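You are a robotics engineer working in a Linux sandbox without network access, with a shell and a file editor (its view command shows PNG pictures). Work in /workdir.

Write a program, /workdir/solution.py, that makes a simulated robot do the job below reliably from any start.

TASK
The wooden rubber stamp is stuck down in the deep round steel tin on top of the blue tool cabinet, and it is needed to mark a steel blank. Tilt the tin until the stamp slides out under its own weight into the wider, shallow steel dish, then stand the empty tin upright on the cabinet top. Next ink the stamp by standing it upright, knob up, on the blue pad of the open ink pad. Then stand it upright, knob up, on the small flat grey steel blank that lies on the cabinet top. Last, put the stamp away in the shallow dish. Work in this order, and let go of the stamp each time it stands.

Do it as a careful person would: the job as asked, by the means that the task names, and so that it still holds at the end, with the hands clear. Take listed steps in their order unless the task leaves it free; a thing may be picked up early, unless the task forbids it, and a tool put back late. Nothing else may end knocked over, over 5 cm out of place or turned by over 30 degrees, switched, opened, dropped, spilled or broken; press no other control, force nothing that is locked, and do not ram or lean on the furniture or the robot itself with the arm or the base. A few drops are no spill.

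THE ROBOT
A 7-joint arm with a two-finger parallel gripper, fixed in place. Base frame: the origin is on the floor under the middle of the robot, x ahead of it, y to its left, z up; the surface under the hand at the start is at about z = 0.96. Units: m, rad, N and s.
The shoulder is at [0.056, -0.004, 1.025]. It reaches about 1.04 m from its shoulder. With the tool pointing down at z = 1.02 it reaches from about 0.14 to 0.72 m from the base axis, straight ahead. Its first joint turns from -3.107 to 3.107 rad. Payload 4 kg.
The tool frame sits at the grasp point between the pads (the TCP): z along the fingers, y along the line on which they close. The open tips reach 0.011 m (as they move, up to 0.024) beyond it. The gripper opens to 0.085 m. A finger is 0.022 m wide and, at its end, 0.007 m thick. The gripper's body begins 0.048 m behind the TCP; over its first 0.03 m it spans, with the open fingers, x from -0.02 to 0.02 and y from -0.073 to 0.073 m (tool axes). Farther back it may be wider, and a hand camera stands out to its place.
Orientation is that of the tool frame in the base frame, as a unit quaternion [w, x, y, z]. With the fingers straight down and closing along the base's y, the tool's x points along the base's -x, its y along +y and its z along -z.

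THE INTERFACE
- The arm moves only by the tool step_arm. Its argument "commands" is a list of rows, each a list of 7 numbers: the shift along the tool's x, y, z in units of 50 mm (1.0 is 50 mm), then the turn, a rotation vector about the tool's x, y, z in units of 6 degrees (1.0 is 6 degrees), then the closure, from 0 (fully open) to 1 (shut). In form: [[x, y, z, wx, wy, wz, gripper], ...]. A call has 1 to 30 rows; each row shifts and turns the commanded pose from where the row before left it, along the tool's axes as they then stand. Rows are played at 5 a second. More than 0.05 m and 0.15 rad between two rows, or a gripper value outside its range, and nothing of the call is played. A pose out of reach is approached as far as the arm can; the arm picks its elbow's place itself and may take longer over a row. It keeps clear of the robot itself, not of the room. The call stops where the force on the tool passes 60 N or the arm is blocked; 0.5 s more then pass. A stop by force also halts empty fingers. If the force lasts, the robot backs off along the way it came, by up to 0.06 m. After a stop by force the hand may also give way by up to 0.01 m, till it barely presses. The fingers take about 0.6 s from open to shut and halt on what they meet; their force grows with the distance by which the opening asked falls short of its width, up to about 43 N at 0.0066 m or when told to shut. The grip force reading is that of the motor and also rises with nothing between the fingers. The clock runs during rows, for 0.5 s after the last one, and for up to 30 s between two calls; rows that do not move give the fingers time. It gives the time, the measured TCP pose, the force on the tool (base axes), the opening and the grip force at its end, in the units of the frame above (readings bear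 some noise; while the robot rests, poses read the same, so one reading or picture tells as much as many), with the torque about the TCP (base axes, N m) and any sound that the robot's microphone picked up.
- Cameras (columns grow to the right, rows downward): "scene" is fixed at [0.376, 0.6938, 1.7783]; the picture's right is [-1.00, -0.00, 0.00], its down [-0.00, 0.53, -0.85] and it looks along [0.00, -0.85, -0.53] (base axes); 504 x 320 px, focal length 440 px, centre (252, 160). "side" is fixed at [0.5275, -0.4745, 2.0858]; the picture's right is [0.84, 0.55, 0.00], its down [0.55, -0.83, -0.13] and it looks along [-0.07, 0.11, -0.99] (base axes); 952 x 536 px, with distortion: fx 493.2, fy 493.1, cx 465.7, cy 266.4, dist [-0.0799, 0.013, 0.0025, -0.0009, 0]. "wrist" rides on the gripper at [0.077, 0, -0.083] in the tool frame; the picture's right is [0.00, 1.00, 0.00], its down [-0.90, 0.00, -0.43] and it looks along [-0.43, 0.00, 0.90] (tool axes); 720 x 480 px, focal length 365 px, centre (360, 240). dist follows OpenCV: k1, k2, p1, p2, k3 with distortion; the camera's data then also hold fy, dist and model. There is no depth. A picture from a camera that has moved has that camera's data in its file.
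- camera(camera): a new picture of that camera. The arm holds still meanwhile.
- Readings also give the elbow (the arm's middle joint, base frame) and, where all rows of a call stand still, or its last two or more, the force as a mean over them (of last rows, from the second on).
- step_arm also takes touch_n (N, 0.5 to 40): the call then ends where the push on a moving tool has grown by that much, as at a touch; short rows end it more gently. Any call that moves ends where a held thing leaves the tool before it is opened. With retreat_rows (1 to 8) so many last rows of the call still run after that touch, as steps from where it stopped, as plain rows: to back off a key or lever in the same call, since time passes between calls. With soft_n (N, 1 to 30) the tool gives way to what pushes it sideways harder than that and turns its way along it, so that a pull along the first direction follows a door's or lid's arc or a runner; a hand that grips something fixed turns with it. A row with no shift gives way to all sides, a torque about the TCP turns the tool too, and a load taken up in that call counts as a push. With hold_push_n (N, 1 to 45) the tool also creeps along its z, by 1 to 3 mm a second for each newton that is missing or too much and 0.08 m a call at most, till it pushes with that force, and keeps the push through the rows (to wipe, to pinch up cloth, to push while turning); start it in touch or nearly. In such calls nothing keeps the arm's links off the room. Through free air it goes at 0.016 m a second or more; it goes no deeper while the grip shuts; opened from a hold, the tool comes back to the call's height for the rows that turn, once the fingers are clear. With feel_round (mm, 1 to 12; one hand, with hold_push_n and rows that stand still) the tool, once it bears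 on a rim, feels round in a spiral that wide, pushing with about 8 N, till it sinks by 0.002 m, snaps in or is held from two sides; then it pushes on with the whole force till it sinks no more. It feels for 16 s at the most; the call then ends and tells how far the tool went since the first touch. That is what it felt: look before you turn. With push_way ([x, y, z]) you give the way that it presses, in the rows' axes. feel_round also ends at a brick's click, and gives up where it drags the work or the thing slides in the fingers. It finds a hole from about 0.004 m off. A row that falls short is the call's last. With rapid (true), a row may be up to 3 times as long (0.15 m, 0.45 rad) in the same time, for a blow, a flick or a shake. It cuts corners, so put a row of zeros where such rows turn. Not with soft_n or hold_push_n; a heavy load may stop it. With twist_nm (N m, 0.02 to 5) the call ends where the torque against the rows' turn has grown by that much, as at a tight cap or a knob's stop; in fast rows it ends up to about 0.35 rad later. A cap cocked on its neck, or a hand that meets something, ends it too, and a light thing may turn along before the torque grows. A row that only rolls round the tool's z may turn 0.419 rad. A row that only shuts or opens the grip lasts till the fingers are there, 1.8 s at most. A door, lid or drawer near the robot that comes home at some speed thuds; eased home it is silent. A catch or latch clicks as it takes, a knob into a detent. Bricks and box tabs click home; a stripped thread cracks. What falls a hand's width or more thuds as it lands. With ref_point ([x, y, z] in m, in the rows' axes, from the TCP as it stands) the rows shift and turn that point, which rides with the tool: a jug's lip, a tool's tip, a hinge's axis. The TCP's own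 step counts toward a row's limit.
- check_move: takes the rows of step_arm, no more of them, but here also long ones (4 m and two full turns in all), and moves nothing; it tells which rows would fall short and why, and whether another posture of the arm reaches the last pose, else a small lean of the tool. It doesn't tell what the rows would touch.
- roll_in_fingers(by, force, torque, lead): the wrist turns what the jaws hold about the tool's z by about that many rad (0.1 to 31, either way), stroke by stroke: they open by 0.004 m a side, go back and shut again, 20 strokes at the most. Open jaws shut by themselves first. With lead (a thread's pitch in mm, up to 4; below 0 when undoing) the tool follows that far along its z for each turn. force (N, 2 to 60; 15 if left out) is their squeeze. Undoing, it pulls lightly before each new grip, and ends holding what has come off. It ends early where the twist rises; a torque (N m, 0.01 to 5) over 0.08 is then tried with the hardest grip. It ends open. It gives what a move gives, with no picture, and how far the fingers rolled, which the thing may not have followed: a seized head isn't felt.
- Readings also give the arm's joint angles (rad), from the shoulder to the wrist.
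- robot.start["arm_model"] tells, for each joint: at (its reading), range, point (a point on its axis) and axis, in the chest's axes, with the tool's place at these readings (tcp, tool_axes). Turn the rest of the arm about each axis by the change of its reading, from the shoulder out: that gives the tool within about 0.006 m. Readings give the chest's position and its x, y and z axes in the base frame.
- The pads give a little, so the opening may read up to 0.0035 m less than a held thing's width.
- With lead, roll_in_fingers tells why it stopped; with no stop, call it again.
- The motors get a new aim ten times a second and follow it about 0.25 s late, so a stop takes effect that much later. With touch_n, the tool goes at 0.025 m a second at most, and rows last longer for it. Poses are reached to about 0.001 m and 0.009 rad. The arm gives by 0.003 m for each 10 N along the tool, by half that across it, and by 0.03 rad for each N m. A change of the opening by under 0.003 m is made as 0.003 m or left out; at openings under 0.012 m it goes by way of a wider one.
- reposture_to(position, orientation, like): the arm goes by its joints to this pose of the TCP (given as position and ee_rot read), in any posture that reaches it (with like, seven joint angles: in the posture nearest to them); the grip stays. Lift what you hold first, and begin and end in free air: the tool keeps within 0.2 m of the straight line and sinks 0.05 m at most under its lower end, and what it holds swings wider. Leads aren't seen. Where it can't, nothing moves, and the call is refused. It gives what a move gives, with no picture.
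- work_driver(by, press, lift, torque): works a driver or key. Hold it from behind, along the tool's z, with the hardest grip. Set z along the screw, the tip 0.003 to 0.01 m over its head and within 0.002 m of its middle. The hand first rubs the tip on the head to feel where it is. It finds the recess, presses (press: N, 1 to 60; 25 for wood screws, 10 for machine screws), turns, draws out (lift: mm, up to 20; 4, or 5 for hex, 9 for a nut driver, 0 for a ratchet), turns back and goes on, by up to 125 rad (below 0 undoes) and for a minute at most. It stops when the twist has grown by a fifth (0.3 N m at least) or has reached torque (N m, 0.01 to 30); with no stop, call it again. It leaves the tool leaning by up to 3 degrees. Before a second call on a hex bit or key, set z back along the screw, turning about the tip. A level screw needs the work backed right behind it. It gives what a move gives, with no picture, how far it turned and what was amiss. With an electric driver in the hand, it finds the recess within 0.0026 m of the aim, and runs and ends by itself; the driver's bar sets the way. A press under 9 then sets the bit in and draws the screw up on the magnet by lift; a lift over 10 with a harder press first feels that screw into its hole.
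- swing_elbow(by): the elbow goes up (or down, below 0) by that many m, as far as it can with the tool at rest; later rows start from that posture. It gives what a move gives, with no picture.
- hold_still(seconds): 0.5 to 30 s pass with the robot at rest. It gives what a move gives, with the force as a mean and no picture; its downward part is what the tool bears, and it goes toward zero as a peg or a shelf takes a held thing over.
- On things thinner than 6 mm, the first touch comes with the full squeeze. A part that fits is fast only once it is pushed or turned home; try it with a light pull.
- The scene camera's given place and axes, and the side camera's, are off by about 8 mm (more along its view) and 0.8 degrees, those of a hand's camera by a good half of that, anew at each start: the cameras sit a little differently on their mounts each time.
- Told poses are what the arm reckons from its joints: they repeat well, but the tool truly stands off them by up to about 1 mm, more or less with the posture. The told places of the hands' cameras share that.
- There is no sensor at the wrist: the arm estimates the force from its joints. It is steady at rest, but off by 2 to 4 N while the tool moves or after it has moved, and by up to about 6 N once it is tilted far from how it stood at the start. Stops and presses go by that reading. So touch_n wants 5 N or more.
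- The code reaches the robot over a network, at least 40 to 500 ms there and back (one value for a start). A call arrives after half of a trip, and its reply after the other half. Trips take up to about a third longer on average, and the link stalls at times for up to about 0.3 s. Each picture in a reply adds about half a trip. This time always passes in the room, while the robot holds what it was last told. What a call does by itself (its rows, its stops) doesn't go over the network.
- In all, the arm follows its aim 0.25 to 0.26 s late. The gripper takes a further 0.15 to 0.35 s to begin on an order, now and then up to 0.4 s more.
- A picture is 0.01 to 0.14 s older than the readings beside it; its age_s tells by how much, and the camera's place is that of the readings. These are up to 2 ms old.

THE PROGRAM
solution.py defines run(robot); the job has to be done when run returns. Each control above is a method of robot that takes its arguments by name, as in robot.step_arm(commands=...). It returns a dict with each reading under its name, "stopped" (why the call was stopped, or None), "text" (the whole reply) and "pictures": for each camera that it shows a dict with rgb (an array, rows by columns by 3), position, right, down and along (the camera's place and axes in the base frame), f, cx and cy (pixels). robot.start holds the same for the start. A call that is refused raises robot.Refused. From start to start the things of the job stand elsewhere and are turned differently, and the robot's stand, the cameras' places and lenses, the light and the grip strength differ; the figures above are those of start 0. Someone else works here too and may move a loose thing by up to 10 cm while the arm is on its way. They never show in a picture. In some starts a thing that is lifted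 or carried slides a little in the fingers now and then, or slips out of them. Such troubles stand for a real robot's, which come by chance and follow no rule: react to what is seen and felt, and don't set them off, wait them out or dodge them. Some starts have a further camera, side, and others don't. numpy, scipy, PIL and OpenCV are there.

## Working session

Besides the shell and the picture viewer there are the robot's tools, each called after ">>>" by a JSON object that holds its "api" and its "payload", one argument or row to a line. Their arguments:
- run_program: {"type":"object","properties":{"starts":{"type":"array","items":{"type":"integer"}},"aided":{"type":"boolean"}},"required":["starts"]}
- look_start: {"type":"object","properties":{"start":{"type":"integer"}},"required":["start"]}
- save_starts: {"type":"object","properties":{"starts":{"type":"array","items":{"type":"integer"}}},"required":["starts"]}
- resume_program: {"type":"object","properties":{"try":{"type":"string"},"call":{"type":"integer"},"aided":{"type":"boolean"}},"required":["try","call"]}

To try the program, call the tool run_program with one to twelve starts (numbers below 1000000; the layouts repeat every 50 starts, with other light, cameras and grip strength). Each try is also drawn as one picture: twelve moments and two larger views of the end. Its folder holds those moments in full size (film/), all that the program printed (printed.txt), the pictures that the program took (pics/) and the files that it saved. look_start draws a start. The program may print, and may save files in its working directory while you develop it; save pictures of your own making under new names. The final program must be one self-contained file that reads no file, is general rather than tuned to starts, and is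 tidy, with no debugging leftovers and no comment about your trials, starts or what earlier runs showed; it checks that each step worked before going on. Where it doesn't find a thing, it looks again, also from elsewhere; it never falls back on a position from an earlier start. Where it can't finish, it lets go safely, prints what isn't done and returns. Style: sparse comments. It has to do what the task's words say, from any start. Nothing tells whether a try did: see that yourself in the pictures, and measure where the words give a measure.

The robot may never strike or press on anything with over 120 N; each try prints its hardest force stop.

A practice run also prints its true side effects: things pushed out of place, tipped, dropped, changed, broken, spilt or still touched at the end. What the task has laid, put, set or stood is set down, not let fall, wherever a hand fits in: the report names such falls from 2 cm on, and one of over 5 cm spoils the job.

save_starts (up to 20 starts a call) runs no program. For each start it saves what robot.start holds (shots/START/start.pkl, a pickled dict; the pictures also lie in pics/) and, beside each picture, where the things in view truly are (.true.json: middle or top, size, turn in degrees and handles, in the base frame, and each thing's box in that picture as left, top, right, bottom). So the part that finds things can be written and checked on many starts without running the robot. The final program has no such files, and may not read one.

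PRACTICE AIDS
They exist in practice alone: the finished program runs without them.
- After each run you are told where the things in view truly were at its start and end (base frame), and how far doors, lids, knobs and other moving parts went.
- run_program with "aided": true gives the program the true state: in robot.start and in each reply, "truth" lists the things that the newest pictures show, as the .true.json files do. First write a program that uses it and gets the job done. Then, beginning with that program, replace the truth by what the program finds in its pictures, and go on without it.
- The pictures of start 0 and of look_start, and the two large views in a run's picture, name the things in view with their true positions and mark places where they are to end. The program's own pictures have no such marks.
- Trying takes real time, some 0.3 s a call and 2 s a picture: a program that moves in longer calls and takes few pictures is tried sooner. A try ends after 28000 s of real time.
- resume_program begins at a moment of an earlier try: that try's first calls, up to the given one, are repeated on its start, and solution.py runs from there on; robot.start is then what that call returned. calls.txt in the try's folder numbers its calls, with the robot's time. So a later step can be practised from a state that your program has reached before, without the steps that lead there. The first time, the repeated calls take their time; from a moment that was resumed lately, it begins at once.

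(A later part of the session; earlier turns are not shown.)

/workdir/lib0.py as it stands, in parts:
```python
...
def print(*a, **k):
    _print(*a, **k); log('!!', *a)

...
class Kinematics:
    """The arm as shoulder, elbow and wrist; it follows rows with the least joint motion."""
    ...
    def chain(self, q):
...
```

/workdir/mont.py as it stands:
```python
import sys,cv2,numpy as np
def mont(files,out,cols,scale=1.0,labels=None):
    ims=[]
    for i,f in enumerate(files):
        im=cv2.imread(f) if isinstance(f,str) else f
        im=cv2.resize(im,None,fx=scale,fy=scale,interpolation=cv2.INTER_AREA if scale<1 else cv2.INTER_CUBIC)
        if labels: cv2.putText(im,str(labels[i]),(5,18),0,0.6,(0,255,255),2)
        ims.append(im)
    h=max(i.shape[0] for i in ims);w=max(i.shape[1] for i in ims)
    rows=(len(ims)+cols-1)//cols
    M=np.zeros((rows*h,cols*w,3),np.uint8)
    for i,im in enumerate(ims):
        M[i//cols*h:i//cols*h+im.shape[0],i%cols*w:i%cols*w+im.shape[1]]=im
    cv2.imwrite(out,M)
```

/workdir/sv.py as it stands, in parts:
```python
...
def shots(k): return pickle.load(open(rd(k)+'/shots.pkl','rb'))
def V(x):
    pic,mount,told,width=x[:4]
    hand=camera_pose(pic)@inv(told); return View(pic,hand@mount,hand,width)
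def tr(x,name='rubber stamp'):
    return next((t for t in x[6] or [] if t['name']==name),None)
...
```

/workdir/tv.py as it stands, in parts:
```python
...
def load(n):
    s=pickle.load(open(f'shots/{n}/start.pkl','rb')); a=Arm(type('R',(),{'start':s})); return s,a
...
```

```bash
cd /workdir; cat src/f_job.py src/x_drop.py src/x_look.py; cat sv.py vw.py sm.sh lg.sh ed.py
```

```text
# ---------------------------------------------------------------- the job

GOOD_MATCH, GOOD_FIT, FAIR_FIT = 0.8, 0.5, 0.2
GRIP_WIDTHS = {"tin": (0.003, 0.016), "stamp": (0.009, 0.04)}
SWEEP = [(-0.15, 0.0, 0.2, 0.38), (0.15, 0.0, 0.2, 0.38), (0.0, 0.0, 0.25, 0.46),
         (0.19, -0.1, 0.14, 0.3), (0.19, 0.1, 0.14, 0.3), (-0.19, 0.1, 0.14, 0.3), (-0.19, -0.1, 0.14, 0.3)]


def apart(a, b, height=0.0):
    return norm(along(a - b, height))


class Job:
    def __init__(self, robot):
        self.robot, self.arm = robot, Arm(robot)
        self.load = self.held = self.sighting = self.tin_home = None
        self.tilted, self.pours = False, 0
        self.balance = np.ones(3, np.float32)
        pictures = robot.start["pictures"]
        self.picture = pictures["wrist"]
        self.told = inv(self.arm.T) @ camera_pose(self.picture)
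        self.mount = calibrate([View(self.picture)], self.told)[0]
        self.room = Room(self.arm.kin, find_cabinet([self.view(self.picture), View(pictures["scene"])], 4)[0])
        self.things = self.room.things
        self.shots = []  #DBG

    # moving

    def balls(self):
        return with_load(self.arm.width, self.load, self.held)

    def holds(self):
        low, high = GRIP_WIDTHS[self.load]
        return low < self.arm.width < high

    def move(self, poses, step=0.03, angle=0.12, **options):
        arrived = self.arm.move(poses, step, angle, **options)
        if self.load and not self.holds():
            raise Trouble(f"the {self.load} has slipped out of the fingers")
        if not arrived:
            raise Trouble(f"the arm did not get there ({self.arm.stopped or 'it fell short'})")

    def rise(self, room):
        """Go straight up till the hand and its load are that far over everything."""
        lowest = placed(self.arm.T, self.balls())[:, 2].min()
        if lowest < TOP + room:
            self.arm.move([self.arm.kin.drawn_in(raised(self.arm.T, h), 0.0) if h > 0.06 else raised(self.arm.T, h)
                           for h in np.linspace(0, TOP + room - lowest, 5)[1:]])

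    def untwist(self):
        """Take up an easy posture of the arm, high over the cabinet."""
        self.rise(0.17)
        posture = plan_posture(self.room, self.arm.q, self.balls(), self.headings())
        if posture is not None:
            self.arm.reposture(posture)

    def plan(self, what, planner, *options):
        """The plan for the first option that has one, if need be from another posture."""
        for last in (False, True):
            for option in options:
                plan = planner(self.room, self.arm, *option)
                if plan is not None:
                    return plan
            if not last:
                self.untwist()
        raise Trouble(f"there is no way to {what}")

    def grasp(self, name, grasp):
        """Go down on a thing, grip it and lift it."""
        self.move([grasp], 0.006, touch_n=10)
        self.arm.grip(0.0)
        self.load, self.held, self.sighting = name, inv(self.arm.T) @ self.things.pop(name), None
        if not self.holds():
            self.arm.grip(PINCH_OPENING if name == "tin" else KNOB_OPENING)
            self.things[name], self.load = self.arm.T @ self.held, None
            raise Trouble(f"the fingers missed the {name}")
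        self.move([raised(self.arm.T, 0.03)], 0.01)

    def set_down(self, put, slack=0.012):
        """Lower the load till it bears, let go and draw back."""
        self.move([raised(put, 0.012 + slack)], 0.006, touch_n=8)
        for _ in range(3):
            self.arm.move([raised(put, -slack)], 0.001, touch_n=6)
            if not self.holds():
                raise Trouble(f"the {self.load} has slipped out of the fingers")
            if self.arm.force[2] > 2 or self.arm.T[2, 3] < put[2, 3] + 0.003:
                break
        log('  touched at', (self.arm.T[2, 3] - put[2, 3]) * 1000)  #DBG
        if not self.arm.stopped or self.arm.T[2, 3] < put[2, 3] - 0.0065:
            raise Trouble(f"the {self.load} met nothing to stand on")
        self.let_go()

    def let_go(self):
        self.arm.grip(PINCH_OPENING if self.load == "tin" else KNOB_OPENING + 0.006)
        self.things[self.load], self.load = self.arm.T @ self.held, None
        self.move([raised(self.arm.T, 0.05)], 0.012)

    def recover(self):
        self.room.failed_at.append(self.arm.T)
        self.sighting = None
        if self.load and not self.holds():
            self.things[self.load], self.load = standing(*(self.arm.T @ self.held)[:2, 3]), None
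        self.rise(0.04 if self.load else 0.12)

    # looking

    def view(self, picture):
        hand = camera_pose(picture) @ inv(self.told)
        return View(picture, hand @ self.mount, hand, self.arm.width)

    def snap(self):
        reply = self.robot.camera(camera="wrist")
        self.picture = reply["pictures"]["wrist"]
        self.shots.append((self.picture, self.mount, self.told, self.arm.width, self.load, self.held, reply.get('truth'), self.balance))  #DBG
        log('picture', len(self.shots), *[(t['name'][-5:], t['centre'], t['yaw'], t['tilt'], t.get('handles')) for t in reply.get('truth', []) if t['name'] in ('rubber stamp', 'scrap tin')])  #DBG
        return self.view(self.picture)

    def past_load(self, view):
        if not self.load:
            return view
        return view.past(apply(view.hand @ self.held, TIN_POINTS if self.load == "tin" else STAMP_POINTS))

    def headings(self):
        """The ways in which the hand may be turned: the tin upright, else the camera looking down."""
        return turn(2, YAWS) @ pose(R=self.held[:3, :3].T) if self.load == "tin" else LOOKING_DOWN

    def look(self, point, radius, distance):
        if not self.load and self.arm.width < OPEN - 0.005:
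            self.rise(0.11)
            self.arm.grip(OPEN)
        if not self.load and abs(self.arm.q[2]) > 0.8:
            self.untwist()
        view = self.past_load(self.view(self.picture))
        self.move(self.plan("look there", plan_look, (self.balls(), view, self.headings(), point, radius, distance)))
        view = self.past_load(self.snap())
        self.notice_moves(view)
        return view

    def find(self, view, name, reach=0.13, least_seen=0.7):
        if name in LEVELS and "stamp" in self.things:
            view = view.past(apply(self.things["stamp"], STAMP_POINTS))
        return find(view, name, self.room.cabinet, self.things, self.things.get(name), reach, least_seen)

    def notice_moves(self, view):
        for name in SHAPES:
            if name in self.things and in_sight(view, name, self.things[name]) > 0.3:
                T, match = self.find(view, name)
                if match > 0.9 and in_sight(view, name, T) > 0.7 and apart(T, self.things[name]) > 0.012:
                    log('MOVED', name)  #DBG
                    self.things[name] = T

    def still_there(self, view, name):
        if name and in_sight(view, name, self.things[name]) > 0.12 and self.find(view, name, 0.006, 0.1)[1] < 0.45:
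            raise Trouble(f"the {name} is no longer where it was")

    def sweep(self, around=None):
        spots = [((self.room.cabinet @ [x, y, 0.02, 1])[:3], radius, distance) for x, y, radius, distance in SWEEP]
        if around is not None:
            spots = [(around, 0.17, 0.36)] + sorted(spots, key=lambda spot: norm(spot[0] - around) - spot[2])
        return spots

    def survey(self):
        """Look over the cabinet, the least seen part first, till the things are found."""
        self.untwist()
        pictures, matches, spots, views = [self.picture], {}, self.sweep(), []

        def seen(spot):
            points = spot[0] + np.vstack([ring(spot[1] * k, n=16) for k in (0.3, 0.6, 0.9)])
            return np.minimum(sum(sample(blur(view.free, 15), view.project(points)) > 0.95 for view in views), 2).mean()

        for n in range(len(spots)):
            self.look(*spots.pop(0 if n < 2 else np.argmin([seen(spot) for spot in spots])))
            pictures.append(self.picture)
            if n == 0:
                continue
            self.mount = calibrate([View(p) for p in pictures], self.told)[0]
            views = [self.view(p) for p in pictures]
            self.room.cabinet = find_cabinet(views, 3)[0]
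            self.balance = white_balance(views, self.room.cabinet)
            log('cabinet', self.room.cabinet[:2, 3], bearing(self.room.cabinet[:3, 0]) / DEG)  #DBG
            for name in SHAPES:
                for view in views[1:] if n == 1 else views[-1:]:
                    T, match = find(view, name, self.room.cabinet, self.things)
                    if match > matches.get(name, GOOD_MATCH):
                        self.things[name], matches[name] = T, match
            if len(self.things) == len(SHAPES) or n > 1 and set(SHAPES) - set(self.things) == {"tape"}:
                return
        raise Trouble("not found: " + ", ".join(set(SHAPES) - set(self.things) - {"tape"}))

    def locate(self, name):
        """Look at a thing from close by, and search for it if it has gone."""
        height = SHAPES[name][1] * UP
        spots = self.sweep(self.things[name][:3, 3] if name in self.things else None)
        for _ in range(len(spots) + 3):
            known = self.things.get(name)
            if known is None and not spots:
                break
            view = self.look(*(spots.pop(0) if known is None else (known[:3, 3] + height, 0.085, 0.24)))
            T, match = self.find(view, name)
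            self.things.pop(name, None)
            if match > (0.6 if known is not None and apart(T, known) < 0.008 else GOOD_MATCH):
                self.things[name] = T
                if known is not None and apart(T, known) < 0.04:
                    return view
        raise Trouble(f"the {name} is not to be found")

    def spot_stamp(self, view):
        best, most = None, GOOD_FIT
        for uv in wood_spots(view, self.balance):
            point = view.on_plane(uv, TOP + 0.035)
            if most < 0.8 and self.room.on_cabinet(point):
                level = TOP + LEVELS.get(self.room.under(point), 0)
                T, quality = spot_stamp(view, self.balance, view.on_plane(uv, level + 0.025), level)
                if quality > most:
                    best, most = T, quality
        return best

    def locate_stamp(self):
        known = self.things.get("stamp")
        spots = self.sweep(None if known is None else known[:3, 3])
        for _ in range(len(spots) + 3):
            if known is None and not spots:
                break
            middle = None if known is None else along(known, STAMP_MIDDLE)
            view = self.look(*(spots.pop(0) if known is None else (middle, 0.07, 0.21)))
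            before, known = known, self.spot_stamp(view)
            if known is not None:
                self.things["stamp"] = known
                if before is not None and apart(known, before, STAMP_MIDDLE) < 0.05:
                    self.sighting = Silhouette(view, self.balance, along(known, STAMP_MIDDLE))
                    return view
        raise Trouble("the stamp is not to be found")

    def refit(self):
        """See how the load sits in the fingers."""
        view = self.snap()
        if self.load == "tin":
            spread = np.array([0.004, 0.001, 0.004, 0.03, 0.1, 0.05])
            T, quality = fit_tin(view, view.hand @ self.held, spread, view.hand)
        else:
            T, quality = fit_held_stamp(view, self.balance, self.held)
        if quality < (GOOD_FIT if self.load == "tin" else FAIR_FIT):
            raise Trouble(f"the {self.load} is not seen in the fingers")
        self.held = inv(view.hand) @ T
        return self.past_load(view)

    # the tin

    def take_tin(self):
        way, grasp = self.plan("grip the tin for pouring", plan_pinch, ())
        self.move(way)
        self.arm.grip(PINCH_OPENING)
        T, match = self.find(self.snap(), "tin", 0.015, 0.5)
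        if match < 0.7:
            raise Trouble("the tin is no longer where it was")
        grasp, self.things["tin"] = T @ inv(self.things["tin"]) @ grasp, T
        self.tin_home = T[:3, 3]
        self.move([raised(grasp, 0.03)])
        self.grasp("tin", grasp)

    def pour(self):
        self.refit()
        self.locate("dish")
        way, path = self.plan("pour", plan_pour, (self.held, STEEPEST + 12 * min(self.pours, 2)))
        tins = path @ self.held
        self.move([*way, *path[1:POUR_FROM + 1]], 0.025, 0.1)
        self.still_there(self.refit(), "dish")
        path, merit = clear_pour(self.room, tins @ inv(self.held), self.held)
        if merit < 0:
            raise Trouble("the tin has shifted in the fingers")
        self.tilted = True
        self.move(path[POUR_FROM + 1:], 0.008, 0.035)
        self.robot.hold_still(seconds=1.0)
        self.pours += 1
        self.snap()  #DBG
        away = shift(*(-0.03 * tins[-1, :2, 2]), 0.03)
        self.move([away @ path[-1]], 0.008)
        self.snap()  #DBG
        self.move(raised(path[-3::-2], 0.04), 0.03, 0.14)

    def in_dish(self, stamp):
        return stamp is not None and apart(stamp, self.things["dish"], STAMP_MIDDLE) < DISH_R

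    def empty_tin(self):
        view = self.stand_tin()
        if self.tilted and not wood_in_tin(view, self.balance, self.things["tin"]):
            self.things.setdefault("stamp", self.things["dish"])
            self.locate_stamp()
            if not self.in_dish(self.things["stamp"]):
                print("the stamp has landed beside the dish")
                self.bring("dish")
            return
        self.take_tin()
        self.pour()
        stamp = self.spot_stamp(self.locate("dish"))
        if not self.in_dish(stamp):
            raise Trouble("the stamp is not seen in the dish")
        self.things["stamp"] = stamp

    def stand_tin(self):
        """Set the tin down if it is held, and look at it."""
        if self.load == "tin":
            self.refit()
            goals = tin_goals(self.room, self.tin_home)
            way, put = self.plan("set the tin down", plan_set_down, ("tin", self.held, PINCH_OPENING, *goals))
            goal = put @ self.held
            self.move(way, 0.025, 0.1)
            self.refit()
            self.set_down(upright_at(goal, self.arm.T @ self.held) @ inv(self.held))
        return self.locate("tin")

    # the stamp

    def aims(self, name, stamp):
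        """Where the stamp is to go; failing that, where it would be easier to grip."""
        return [standing_goals(self.room, name), spare_goals(self.room, stamp, True),
                spare_goals(self.room, stamp, False)]

    def take_stamp(self, name):
        stamp = self.things["stamp"]
        aims = self.aims(name, stamp)
        options = [(KNOB, *goals) for goals in aims] + [(NECK, *aims[-1])]
        way, grasp = self.plan("grip the stamp", plan_pick, *options)
        self.move(way)
        self.arm.grip(KNOB_OPENING)
        second = Silhouette(self.snap(), self.balance, along(stamp, STAMP_MIDDLE))
        T, quality = fit_stamp([self.sighting, second], rolled(stamp),
                               np.array([0.003, 0.003, 0.0015, 0.08, 0.08, 0.08]), 40.0)
        self.things["stamp"] = T
        if quality < FAIR_FIT or apart(T, stamp, KNOB) > 0.008:
            raise Trouble("the stamp is no longer where it was")
        grasp = pose(along(T - stamp, KNOB)) @ grasp
        grasp = raised(grasp, self.room.lift_needed(grasp[None], hand_balls(KNOB_OPENING), 0.0, ["stamp"])[0])
        self.move([raised(grasp, 0.035)])
        self.grasp("stamp", grasp)

    def put_stamp(self, name):
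        self.refit()
        options = [("stamp", self.held, KNOB_OPENING, *goals) for goals in self.aims(name, self.arm.T @ self.held)]
        way, put = self.plan("set the stamp down", plan_set_down, *options)
        goal = put @ self.held
        self.move(way, 0.025, 0.1)
        self.still_there(self.refit(), self.room.under(along(goal, STAMP_MIDDLE)))
        if norm(rotvec(goal @ inv(self.held) @ inv(put))) > 0.2:
            raise Trouble("the stamp has turned in the fingers")
        self.set_down(goal @ inv(self.held))

    def rests_on(self, name, view):
        stamp = self.things["stamp"]
        T, match = self.find(view, name, 0.13, 0.4)
        if match > 0.7 and in_sight(view, name, T) > 0.7:
            self.things[name] = T
        if name == "dish":
            return self.in_dish(stamp) and along(stamp, 0.01)[2] < TOP + DISH_H
        corners = np.abs(apply(inv(self.things[name]) @ stamp, box(0.029, 0.014, [0.0])))[:, :2]
        log('  margin', name, (np.array(SHAPES[name][0]) / 2 - corners).min(0) * 1000, tilt(stamp) / DEG)  #DBG
        return tilt(stamp) < 12 * DEG and np.all(corners < np.array(SHAPES[name][0]) / 2 + 0.002)

    def bring(self, name):
        for _ in range(4):
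            if not self.load and self.sighting is None:
                self.locate_stamp()
            self.locate(name)
            if not self.load:
                self.take_stamp(name)
            self.put_stamp(name)
            if self.rests_on(name, self.locate_stamp()):
                return
        raise Trouble(f"the stamp does not rest on the {name}")

    # the whole

    def persist(self, step, tries=7):
        self.room.failed_at.clear()
        for _ in range(tries):
            try:
                step()
                return True
            except (Trouble, self.robot.Refused) as trouble:
                print(trouble)
                self.recover()
        return False

    def give_up(self):
        if self.load:
            try:
                self.stand_tin() if self.load == "tin" else self.put_stamp("dish")
            except (Trouble, self.robot.Refused):
                self.recover()
        if self.load:
            self.arm.move([raised(self.arm.T, TOP - placed(self.arm.T, self.balls())[:, 2].min() - 0.01)],
                          0.003, touch_n=6)
            self.arm.grip(KNOB_OPENING)
            self.load = None
        self.rise(0.12)


def run(robot):
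    job = Job(robot)
    steps = [("find the things", job.survey),
             ("pour the stamp into the dish", job.empty_tin),
             ("stand the tin on the cabinet", job.stand_tin),
             ("ink the stamp", lambda: job.bring("pad")),
             ("stand the stamp on the blank", lambda: job.bring("blank")),
             ("put the stamp in the dish", lambda: job.bring("dish"))]
    for n, (_, step) in enumerate(steps):
        log('STEP', steps[n][0], job.arm.reply['t'])  #DBG
        if not job.persist(step):
            job.give_up()
            print("Not done:", "; ".join(name for name, _ in steps[n:]))
            pickle.dump(job.shots, open('shots.pkl', 'wb'))  #DBG
            return
        if n == STOP_AFTER: break  #DBG
    pickle.dump(job.shots, open('shots.pkl', 'wb'))  #DBG
    print("Done.")


# ---- practice only: let the tin go at a chosen tilt
DROP = {}
_job_move = Job.move
def _move(self, poses, step=0.03, angle=0.12, **options):
    if self.load == "tin" and not DROP.get('done'):
        if 'tilt' not in DROP:
            rng = np.random.default_rng(int(self.robot.start['pictures']['wrist']['rgb'].astype(np.int64).sum()) + DROP_SEED)
            DROP['tilt'], DROP['back'] = rng.uniform(25, 123) * DEG, rng.random() < 0.4
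        path = subdivide(self.arm.T, poses, step, angle)
        tilts = tilt(path @ self.held)
        hit = (tilts <= DROP['tilt']) if DROP['back'] and self.pours else (tilts >= DROP['tilt']) & (not DROP['back'])
        if hit.any():
            self.arm.move(path[:hit.argmax() + 1], step * 1.01, angle * 1.01)
            log('DROP', DROP['tilt'] / DEG, DROP['back'])
            DROP['done'] = True
            self.arm.grip(0.016)
            self.robot.hold_still(seconds=1.5)
            self.arm.grip(0.0)
            if not self.holds():
                raise Trouble("the tin has slipped out of the fingers")
            poses = path[hit.argmax():]
    return _job_move(self, poses, step, angle, **options)
Job.move = _move
DROP_SEED = 0
def run(robot):
    job = Job(robot)
    job.survey()
    try:
        job.empty_tin()
    except Trouble as t:
        print(t)
        job.recover()
    job.things.pop('tin', None)
    job.rise(0.2)
    d = job.things['dish'][:3, 3]
    c = job.room.cabinet
    for p, r, dist in (((c @ [-0.15, 0, 0.02, 1])[:3], 0.2, 0.40), ((c @ [0.15, 0, 0.02, 1])[:3], 0.2, 0.40), (d, 0.17, 0.36)):
        job.look(p, r, dist)
    log('ROOM', *[(k, T[:2, 3].tolist(), bearing(T[:3, 0])) for k, T in job.things.items()])
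    pickle.dump(job.shots, open('shots.pkl', 'wb'))
    pickle.dump((job.room.cabinet, job.things), open('room.pkl', 'wb'))
import lib0
from lib0 import *
from mont import mont
from vw import rd
def shots(k): return pickle.load(open(rd(k)+'/shots.pkl','rb'))
def V(x):
    pic,mount,told,width=x[:4]
    hand=camera_pose(pic)@inv(told); return View(pic,hand@mount,hand,width)
def tr(x,name='rubber stamp'):
    return next((t for t in x[6] or [] if t['name']==name),None)
def draw(view,T=None,pts=None,mask=True,im=None,col=(0,255,0)):
    if im is None: im=view.rgb[...,::-1].astype(np.uint8).copy()
    if mask: cv2.drawContours(im,cv2.findContours((view.free>0).astype(np.uint8),cv2.RETR_LIST,cv2.CHAIN_APPROX_NONE)[0],-1,(255,0,255),1)
    if T is not None:
      for part in (STAMP_PARTS if pts is None else [pts]):
        uv=view.project(apply(T,part))
        if pts is None: cv2.polylines(im,[cv2.convexHull((uv*16).astype(np.int32))],True,col,1,cv2.LINE_AA,4)
        else:
            for p in uv: cv2.circle(im,(int(p[0]),int(p[1])),1,col,-1)
    return im
def ev(s): return cv2.cvtColor(((s.evidence+1)*127).astype(np.uint8),cv2.COLOR_GRAY2BGR)
import sys,glob,pickle,cv2,numpy as np
from mont import mont
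def rd(k):
    k=str(k)
    if '_' in k:
        a,b=k.split('_'); return f'runs/{int(a):03d}_start{b}'
    return glob.glob(f'runs/{int(k):03d}_*')[0]
if __name__=='__main__':
    d=rd(sys.argv[1]); fs=sorted(glob.glob(d+'/pics/*wrist.png'))
    fs=[f for f in fs if not f.split('/')[-1].startswith('000')]
    idx=[int(x) for x in sys.argv[2:]] or range(1,len(fs)+1)
    cols=5 if len(idx)>12 else 4 if len(idx)>6 else 3 if len(idx)>4 else 2
    mont([fs[i-1] for i in idx],'v/m1.png',cols,{5:.5,4:.62,3:.8,2:1}[cols],list(idx))
#!/bin/bash
# one-line summaries of a batch
for d in $(ls -d runs/$(printf %03d $1)_* | sort -t t -k3 -n); do n=${d##*start}; echo -n "$n: "; grep -E 'STEP|touched|margin|!!|MOVED|reposture' $d/log.txt | sed 's/STEP \([a-z]*\) .* \([0-9]*\)\..*/\1@\2/; s/touched at \(-*[0-9]*\).*/t\1/; s/margin \([a-z]\)[a-z]* \[\(-*[0-9]*\)[.0-9]*, \(-*[0-9]*\)[.0-9]*\] \([0-9]*\).*/\1(\2,\3,\4)/; s/reposture.*/RP/; s/ has slipped out of the fingers/ SLIP/; s/!! /!/; s/the //g' | tr -s ' \n' ' '; echo; done
#!/bin/bash
# usage: lg.sh RUN_START [from] [to]
d=$(python3 -c "from vw import rd; print(rd('$1'))")
sed 's/ q \[[^]]*\]//; s/ dq [0-9.]*//; s/, None)/)/g; s/\[(.mean force.*//; s/; the commanded.*//' $d/log.txt | sed -n "/${2:-.}/,/${3:-XXXX}/p" | cut -c1-${W:-190}
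def sub(f,a,b):
    f='src/'+f+'.py'; s=open(f).read(); assert s.count(a)==1,(f,a,s.count(a)); open(f,'w').write(s.replace(a,b))
def between(f,a,b,new):
    f='src/'+f+'.py'; s=open(f).read(); assert s.count(a)==1,(f,a,s.count(a)); i=s.index(a); j=s.index(b,i+len(a)) if b else len(s); open(f,'w').write(s[:i]+new+s[j:])
```

```bash
cd /workdir; export OMP_NUM_THREADS=1 OPENBLAS_NUM_THREADS=1; cat > t35.py <<'E'
from sv import *
import glob
ims=[];labs=[]
for d in sorted(glob.glob('runs/017_*')):
    n=d.split('start')[1]
    try: S=shots('17_'+n)
    except Exception as e: print(n,e); continue
    x=S[-1]
    t=tr(x,'scrap tin') or tr(S[-2],'scrap tin') or tr(S[-3],'scrap tin')
    print(n,t)
    cv2.imwrite(f'v/d{n}.png',V(x).rgb[...,::-1].astype(np.uint8)); ims.append(f'v/d{n}.png'); labs.append(n)
mont(ims,'v/m1.png',4,0.62,labs)
E
python3 t35.py; ./lg.sh 17_110 | tail -30
```

```text
100 {'name': 'scrap tin', 'centre': [0.384, -0.53, 1.013], 'size': [0.11, 0.11, 0.075], 'yaw': -45.0, 'tilt': 8, 'foot_top_z': [0.965, 1.061]}
101 {'name': 'scrap tin', 'centre': [0.496, -0.315, 1.021], 'size': [0.11, 0.11, 0.075], 'yaw': -52.0, 'tilt': 36, 'foot_top_z': [0.954, 1.087]}
103 {'name': 'scrap tin', 'centre': [0.682, -0.413, 1.023], 'size': [0.11, 0.11, 0.075], 'yaw': -143.0, 'tilt': 49, 'foot_top_z': [0.941, 1.106]}
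105 {'name': 'scrap tin', 'centre': [0.406, -0.521, 1.015], 'size': [0.11, 0.11, 0.075], 'yaw': -58.0, 'tilt': 90, 'foot_top_z': [0.941, 1.089]}
108 {'name': 'scrap tin', 'centre': [0.498, -0.494, 0.997], 'size': [0.11, 0.11, 0.075], 'yaw': -73.0, 'tilt': 0, 'foot_top_z': [0.96, 1.035]}
110 [Errno 2] No such file or directory: 'runs/017_start110/shots.pkl'
114 {'name': 'scrap tin', 'centre': [0.542, -0.597, 1.02], 'size': [0.11, 0.11, 0.075], 'yaw': 25.0, 'tilt': 34, 'foot_top_z': [0.945, 1.095]}
121 {'name': 'scrap tin', 'centre': [0.656, 0.053, 1.016], 'size': [0.11, 0.11, 0.075], 'yaw': 107.0, 'tilt': 26, 'foot_top_z': [0.952, 1.081]}
126 {'name': 'scrap tin', 'centre': [0.535, -0.464, 1.022], 'size': [0.11, 0.11, 0.075], 'yaw': -64.0, 'tilt': 40, 'foot_top_z': [0.951, 1.092]}
134 {'name': 'scrap tin', 'centre': [0.29, -0.343, 1.019], 'size': [0.11, 0.11, 0.075], 'yaw': -31.0, 'tilt': 32, 'foot_top_z': [0.947, 1.091]}
141 {'name': 'scrap tin', 'centre': [0.7, 0.137, 1.014], 'size': [0.11, 0.11, 0.075], 'yaw': 63.0, 'tilt': 90, 'foot_top_z': [0.939, 1.09]}
148 {'name': 'scrap tin', 'centre': [0.5, -0.573, 1.015], 'size': [0.11, 0.11, 0.075], 'yaw': 42.0, 'tilt': 90, 'foot_top_z': [0.946, 1.084]}
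picture 6 ('p tin', [0.574, -0.149, 1.1], -79.0, 2) ('stamp', [0.572, -0.148, 1.106], -78.0, 2, [[0.572, -0.148, 1.128]])
  find tape [0.61, -0.504] 0.0 0.956
  find dish [0.589, -0.339] 0.0 0.978
  find dish [0.589, -0.339] 0.0 0.978
  choose plan_pour 39 tried 1 comfort 0.334 cost 0.054
  move 20 t 49.2 at [0.543, -0.443, 1.131] miss 1.4 0.005 F [0.4, -1.2, 0.8] w 0.007
  move 20 t 54.2 at [0.614, -0.39, 1.11] miss 0.6 0.003 F [1.4, 0.0, 0.5] w 0.007
picture 7 ('p tin', [0.569, -0.408, 1.066], -18.0, 80) ('stamp', [0.571, -0.395, 1.037], -21.0, 94, [[0.579, -0.374, 1.035]])
  tin fit [-1.284, -0.082, 0.457] [-0.165, 0.684, 1.354] 0.964 centre [0.568, -0.409, 1.064] 78.754
  find dish [0.59, -0.338] 0.0 0.943
  move 9 t 57.6 at [0.622, -0.365, 1.098] miss 0.7 0.002 F [0.7, -1.3, 1.3] w 0.007
DROP 92.222 False
  grip 0.016 0.016 0.1 [0.9, -1.3, 2.0] 
  grip 0.0 0.007 36.8 [0.9, -1.4, 2.1] 
  move 20 t 67.7 at [0.624, -0.351, 1.075] miss 0.7 0.001 F [0.8, -0.5, 2.8] w 0.007
picture 8 ('p tin', [0.582, -0.398, 1.061], -25.0, 115) ('stamp', [0.578, -0.356, 1.005], -15.0, 133, [[0.579, -0.34, 0.99]])
  move 5 t 71.8 at [0.62, -0.375, 1.104] miss 0.6 0.005 F [0.8, -0.2, 2.6] w 0.007
picture 9 ('p tin', [0.578, -0.422, 1.09], -25.0, 115) ('stamp', [0.581, -0.342, 0.99], -15.0, 89, [[0.587, -0.321, 0.99]])
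  move 25 t 78.1 at [0.526, -0.433, 1.16] miss 0.8 0.003 F [0.7, -1.3, 1.4] w 0.007
  choose plan_look 219 tried 2 comfort 0.351 cost 0.705
  move 15 t 82.2 at [0.534, -0.181, 1.14] miss 1.1 0.006 F [0.6, -1.8, 2.1] w 0.007
picture 10 ('p tin', [0.579, -0.154, 1.102], -58.0, 11) ('stamp', [0.581, -0.342, 0.99], -15.0, 89, [[0.587, -0.321, 0.99]])
  find tape [0.61, -0.504] 0.0 0.952
  find dish [0.59, -0.338] 0.0 0.974
  find dish [0.59, -0.338] 0.0 0.974
  stamp fit [0.581, -0.341, 0.991] [0.586, -0.32, 0.991] tilt 90 yaw 166 xz -0.018 q 0.979 [4318, 4679, 4107]
  stamp fit [0.58, -0.34, 0.992] [0.586, -0.319, 0.993] tilt 88 yaw 166 xz -0.051 q 0.967 [4764, 4624, 4622, 4315, 3956, 4002]
  move 4 t 85.7 at [0.533, -0.181, 1.241] miss 0.7 0.002 F [1.0, -1.4, 1.8] w 0.007
  choose plan_look 323 tried 1 comfort 0.295 cost 0.949
  move 16 t 90.3 at [0.52, 0.023, 1.255] miss 44.8 0.183 F [-2.5, -8.3, 0.9] w 0.009 stopped in row 16: the arm was blocked
```

View /workdir/v/m1.png

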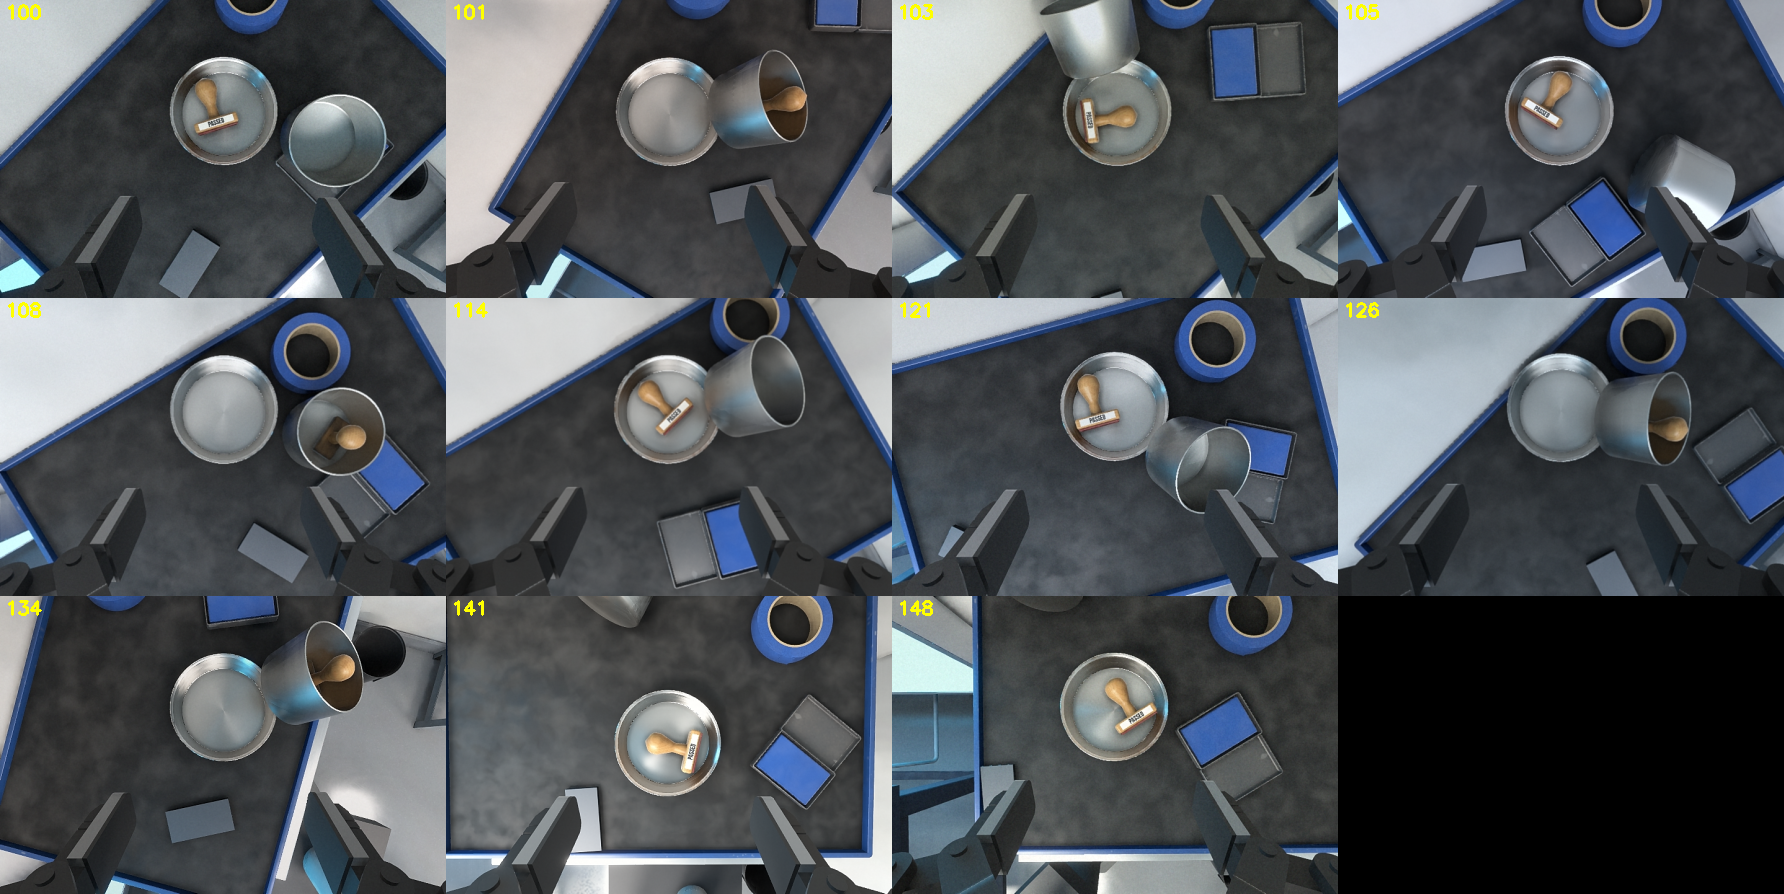

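```bash
cd /workdir; ls runs/017_start110 runs/017_start110/film; grep -E 'cabinet' runs/017_start110/log.txt; tail -3 runs/017_start110/log.txt | cut -c1-400; tail -5 runs/017_start110/calls.txt | cut -c1-300; cat shots/10/pics/*scene.true.json | head -c 2500
```

```text
runs/017_start110:
calls.txt
film
film.png
log.txt
pics
printed.txt
solution.py

runs/017_start110/film:
00_0s.png
01_6s.png
02_14s.png
03_33s.png
04_39s.png
05_44s.png
06_49s.png
07_55s.png
08_61s.png
09_78s.png
10_86s.png
11_90s.png
cabinet [0.474, -0.42] -90.0
  move 4 t 85.7 at [0.533, -0.181, 1.241] miss 0.7 0.002 q [-0.22, -0.01, -0.18, 1.59, 0.67, 0.97, -0.93] dq 0.01 F [1.0, -1.4, 1.8] w 0.007
  choose plan_look 323 tried 1 comfort 0.295 cost 0.949
  move 16 t 90.3 at [0.52, 0.023, 1.255] miss 44.8 0.183 q [0.35, 0.4, -0.39, 1.09, 1.04, 1.95, -1.62] dq 0.15 F [-2.5, -8.3, 0.9] w 0.009 stopped in row 16: the arm was blocked; the commanded pose is now the measured one [('stops so far', 1)]
30 78.1 s step_arm
31 82.2 s step_arm
32 82.6 s camera
33 85.7 s step_arm
34 90.3 s step_arm
{"time_s": 0.0, "things": [{"name": "scrap tin", "centre": [0.55, -0.153, 0.997], "size": [0.11, 0.11, 0.075], "yaw": -90.0, "tilt": 0, "foot_top_z": [0.96, 1.035], "box": [194, 149, 233, 191]}, {"name": "steel parts dish", "centre": [0.589, -0.339, 0.981], "size": [0.15, 0.146, 0.042], "yaw": -111.0, "tilt": 0, "foot_top_z": [0.96, 1.002], "box": [240, 177, 296, 218]}, {"name": "tool cabinet top", "top": [0.476, -0.42, 0.96], "size": [0.656, 0.436], "yaw": -90.0}, {"name": "rubber stamp", "centre": [0.55, -0.153, 1.003], "size": [0.062, 0.032, 0.078], "yaw": -90.0, "tilt": 0, "foot_top_z": [0.964, 1.042], "handles": [[0.55, -0.153, 1.025]], "box": [208, 157, 219, 171]}, {"name": "ink pad", "centre": [0.331, -0.431, 0.968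], "size": [0.11, 0.144, 0.016], "yaw": -2.0, "tilt": 0, "foot_top_z": [0.96, 0.976], "box": [178, 244, 253, 307]}, {"name": "short steel blank", "centre": [0.309, -0.278, 0.964], "size": [0.1, 0.05, 0.008], "yaw": -45.0, "tilt": 0, "foot_top_z": [0.96, 0.968], "box": [146, 233, 191, 251]}, {"name": "top tool cabinet drawer", "centre": [0.377, -0.42, 0.872], "handles": [[0.214, -0.42, 0.912]], "moves": "slides", "axis": [-1.0, 0.0, 0.0], "now": 0.0, "shut_open": [0.0, 0.375], "box": [107, 228, 201, 320]}]}
```

View /workdir/runs/017_start110/film.png

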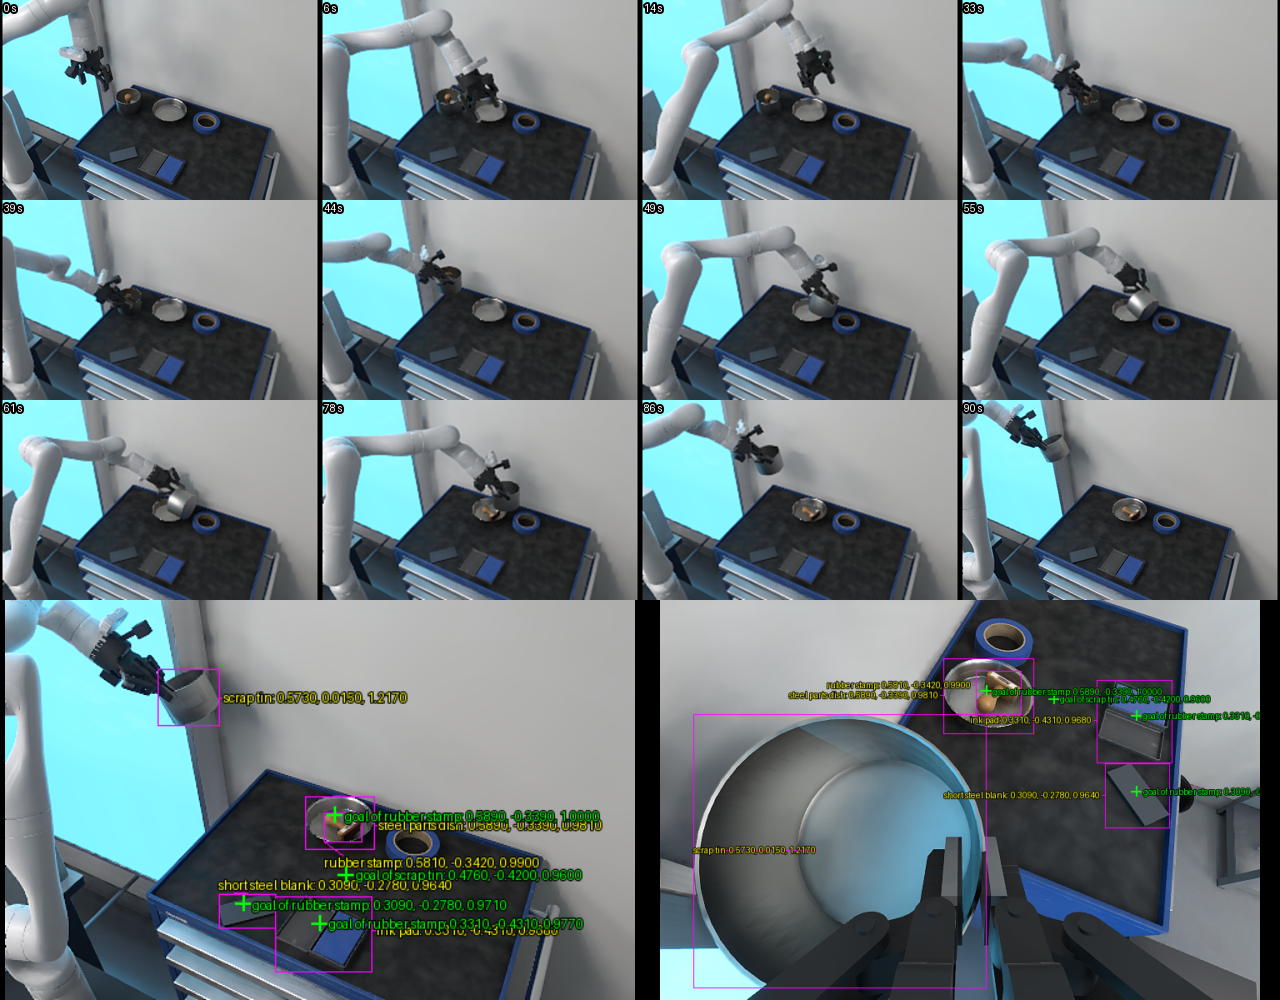

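```bash
cd /workdir; export OMP_NUM_THREADS=1 OPENBLAS_NUM_THREADS=1; cat > t36.py <<'E'
from sv import *
import glob
st=pickle.load(open('shots/10/start.pkl','rb'))
k=Kinematics(st)
T,e,w,_=k.chain(np.array([0.35, 0.4, -0.39, 1.09, 1.04, 1.95, -1.62]))
print(T.round(3),e,w)
for n,p in st['pictures'].items(): print(n,p['position'],p['along'])
E
python3 t36.py; ls runs/017_start110/pics | head; python3 -c "
from mont import mont
import glob
mont(['runs/017_start110/film/11_90s.png']+sorted(glob.glob('runs/017_start110/pics/000*.png')),'v/m1.png',2,1.3,list('abcd'))"
```

```text
[[ 0.294 -0.928  0.228  0.524]
 [-0.554 -0.36  -0.75   0.024]
 [ 0.779  0.094 -0.62   1.254]
 [ 0.     0.     0.     1.   ]] [0.21380499 0.05617971 1.41231341] [0.45372328 0.25657343 1.44583861]
scene [-0.0614 -0.9768  1.7552] [ 0.5448  0.5971 -0.5888]
wrist [ 0.2343 -0.2116  1.3352] [ 0.4278  0.0022 -0.9039]
side [ 0.4133 -0.7134  2.069 ] [-0.029   0.33   -0.9435]
000_scene.json
000_scene.png
000_side.json
000_side.png
000_wrist.json
000_wrist.png
004_wrist.json
004_wrist.png
007_wrist.json
007_wrist.png
```

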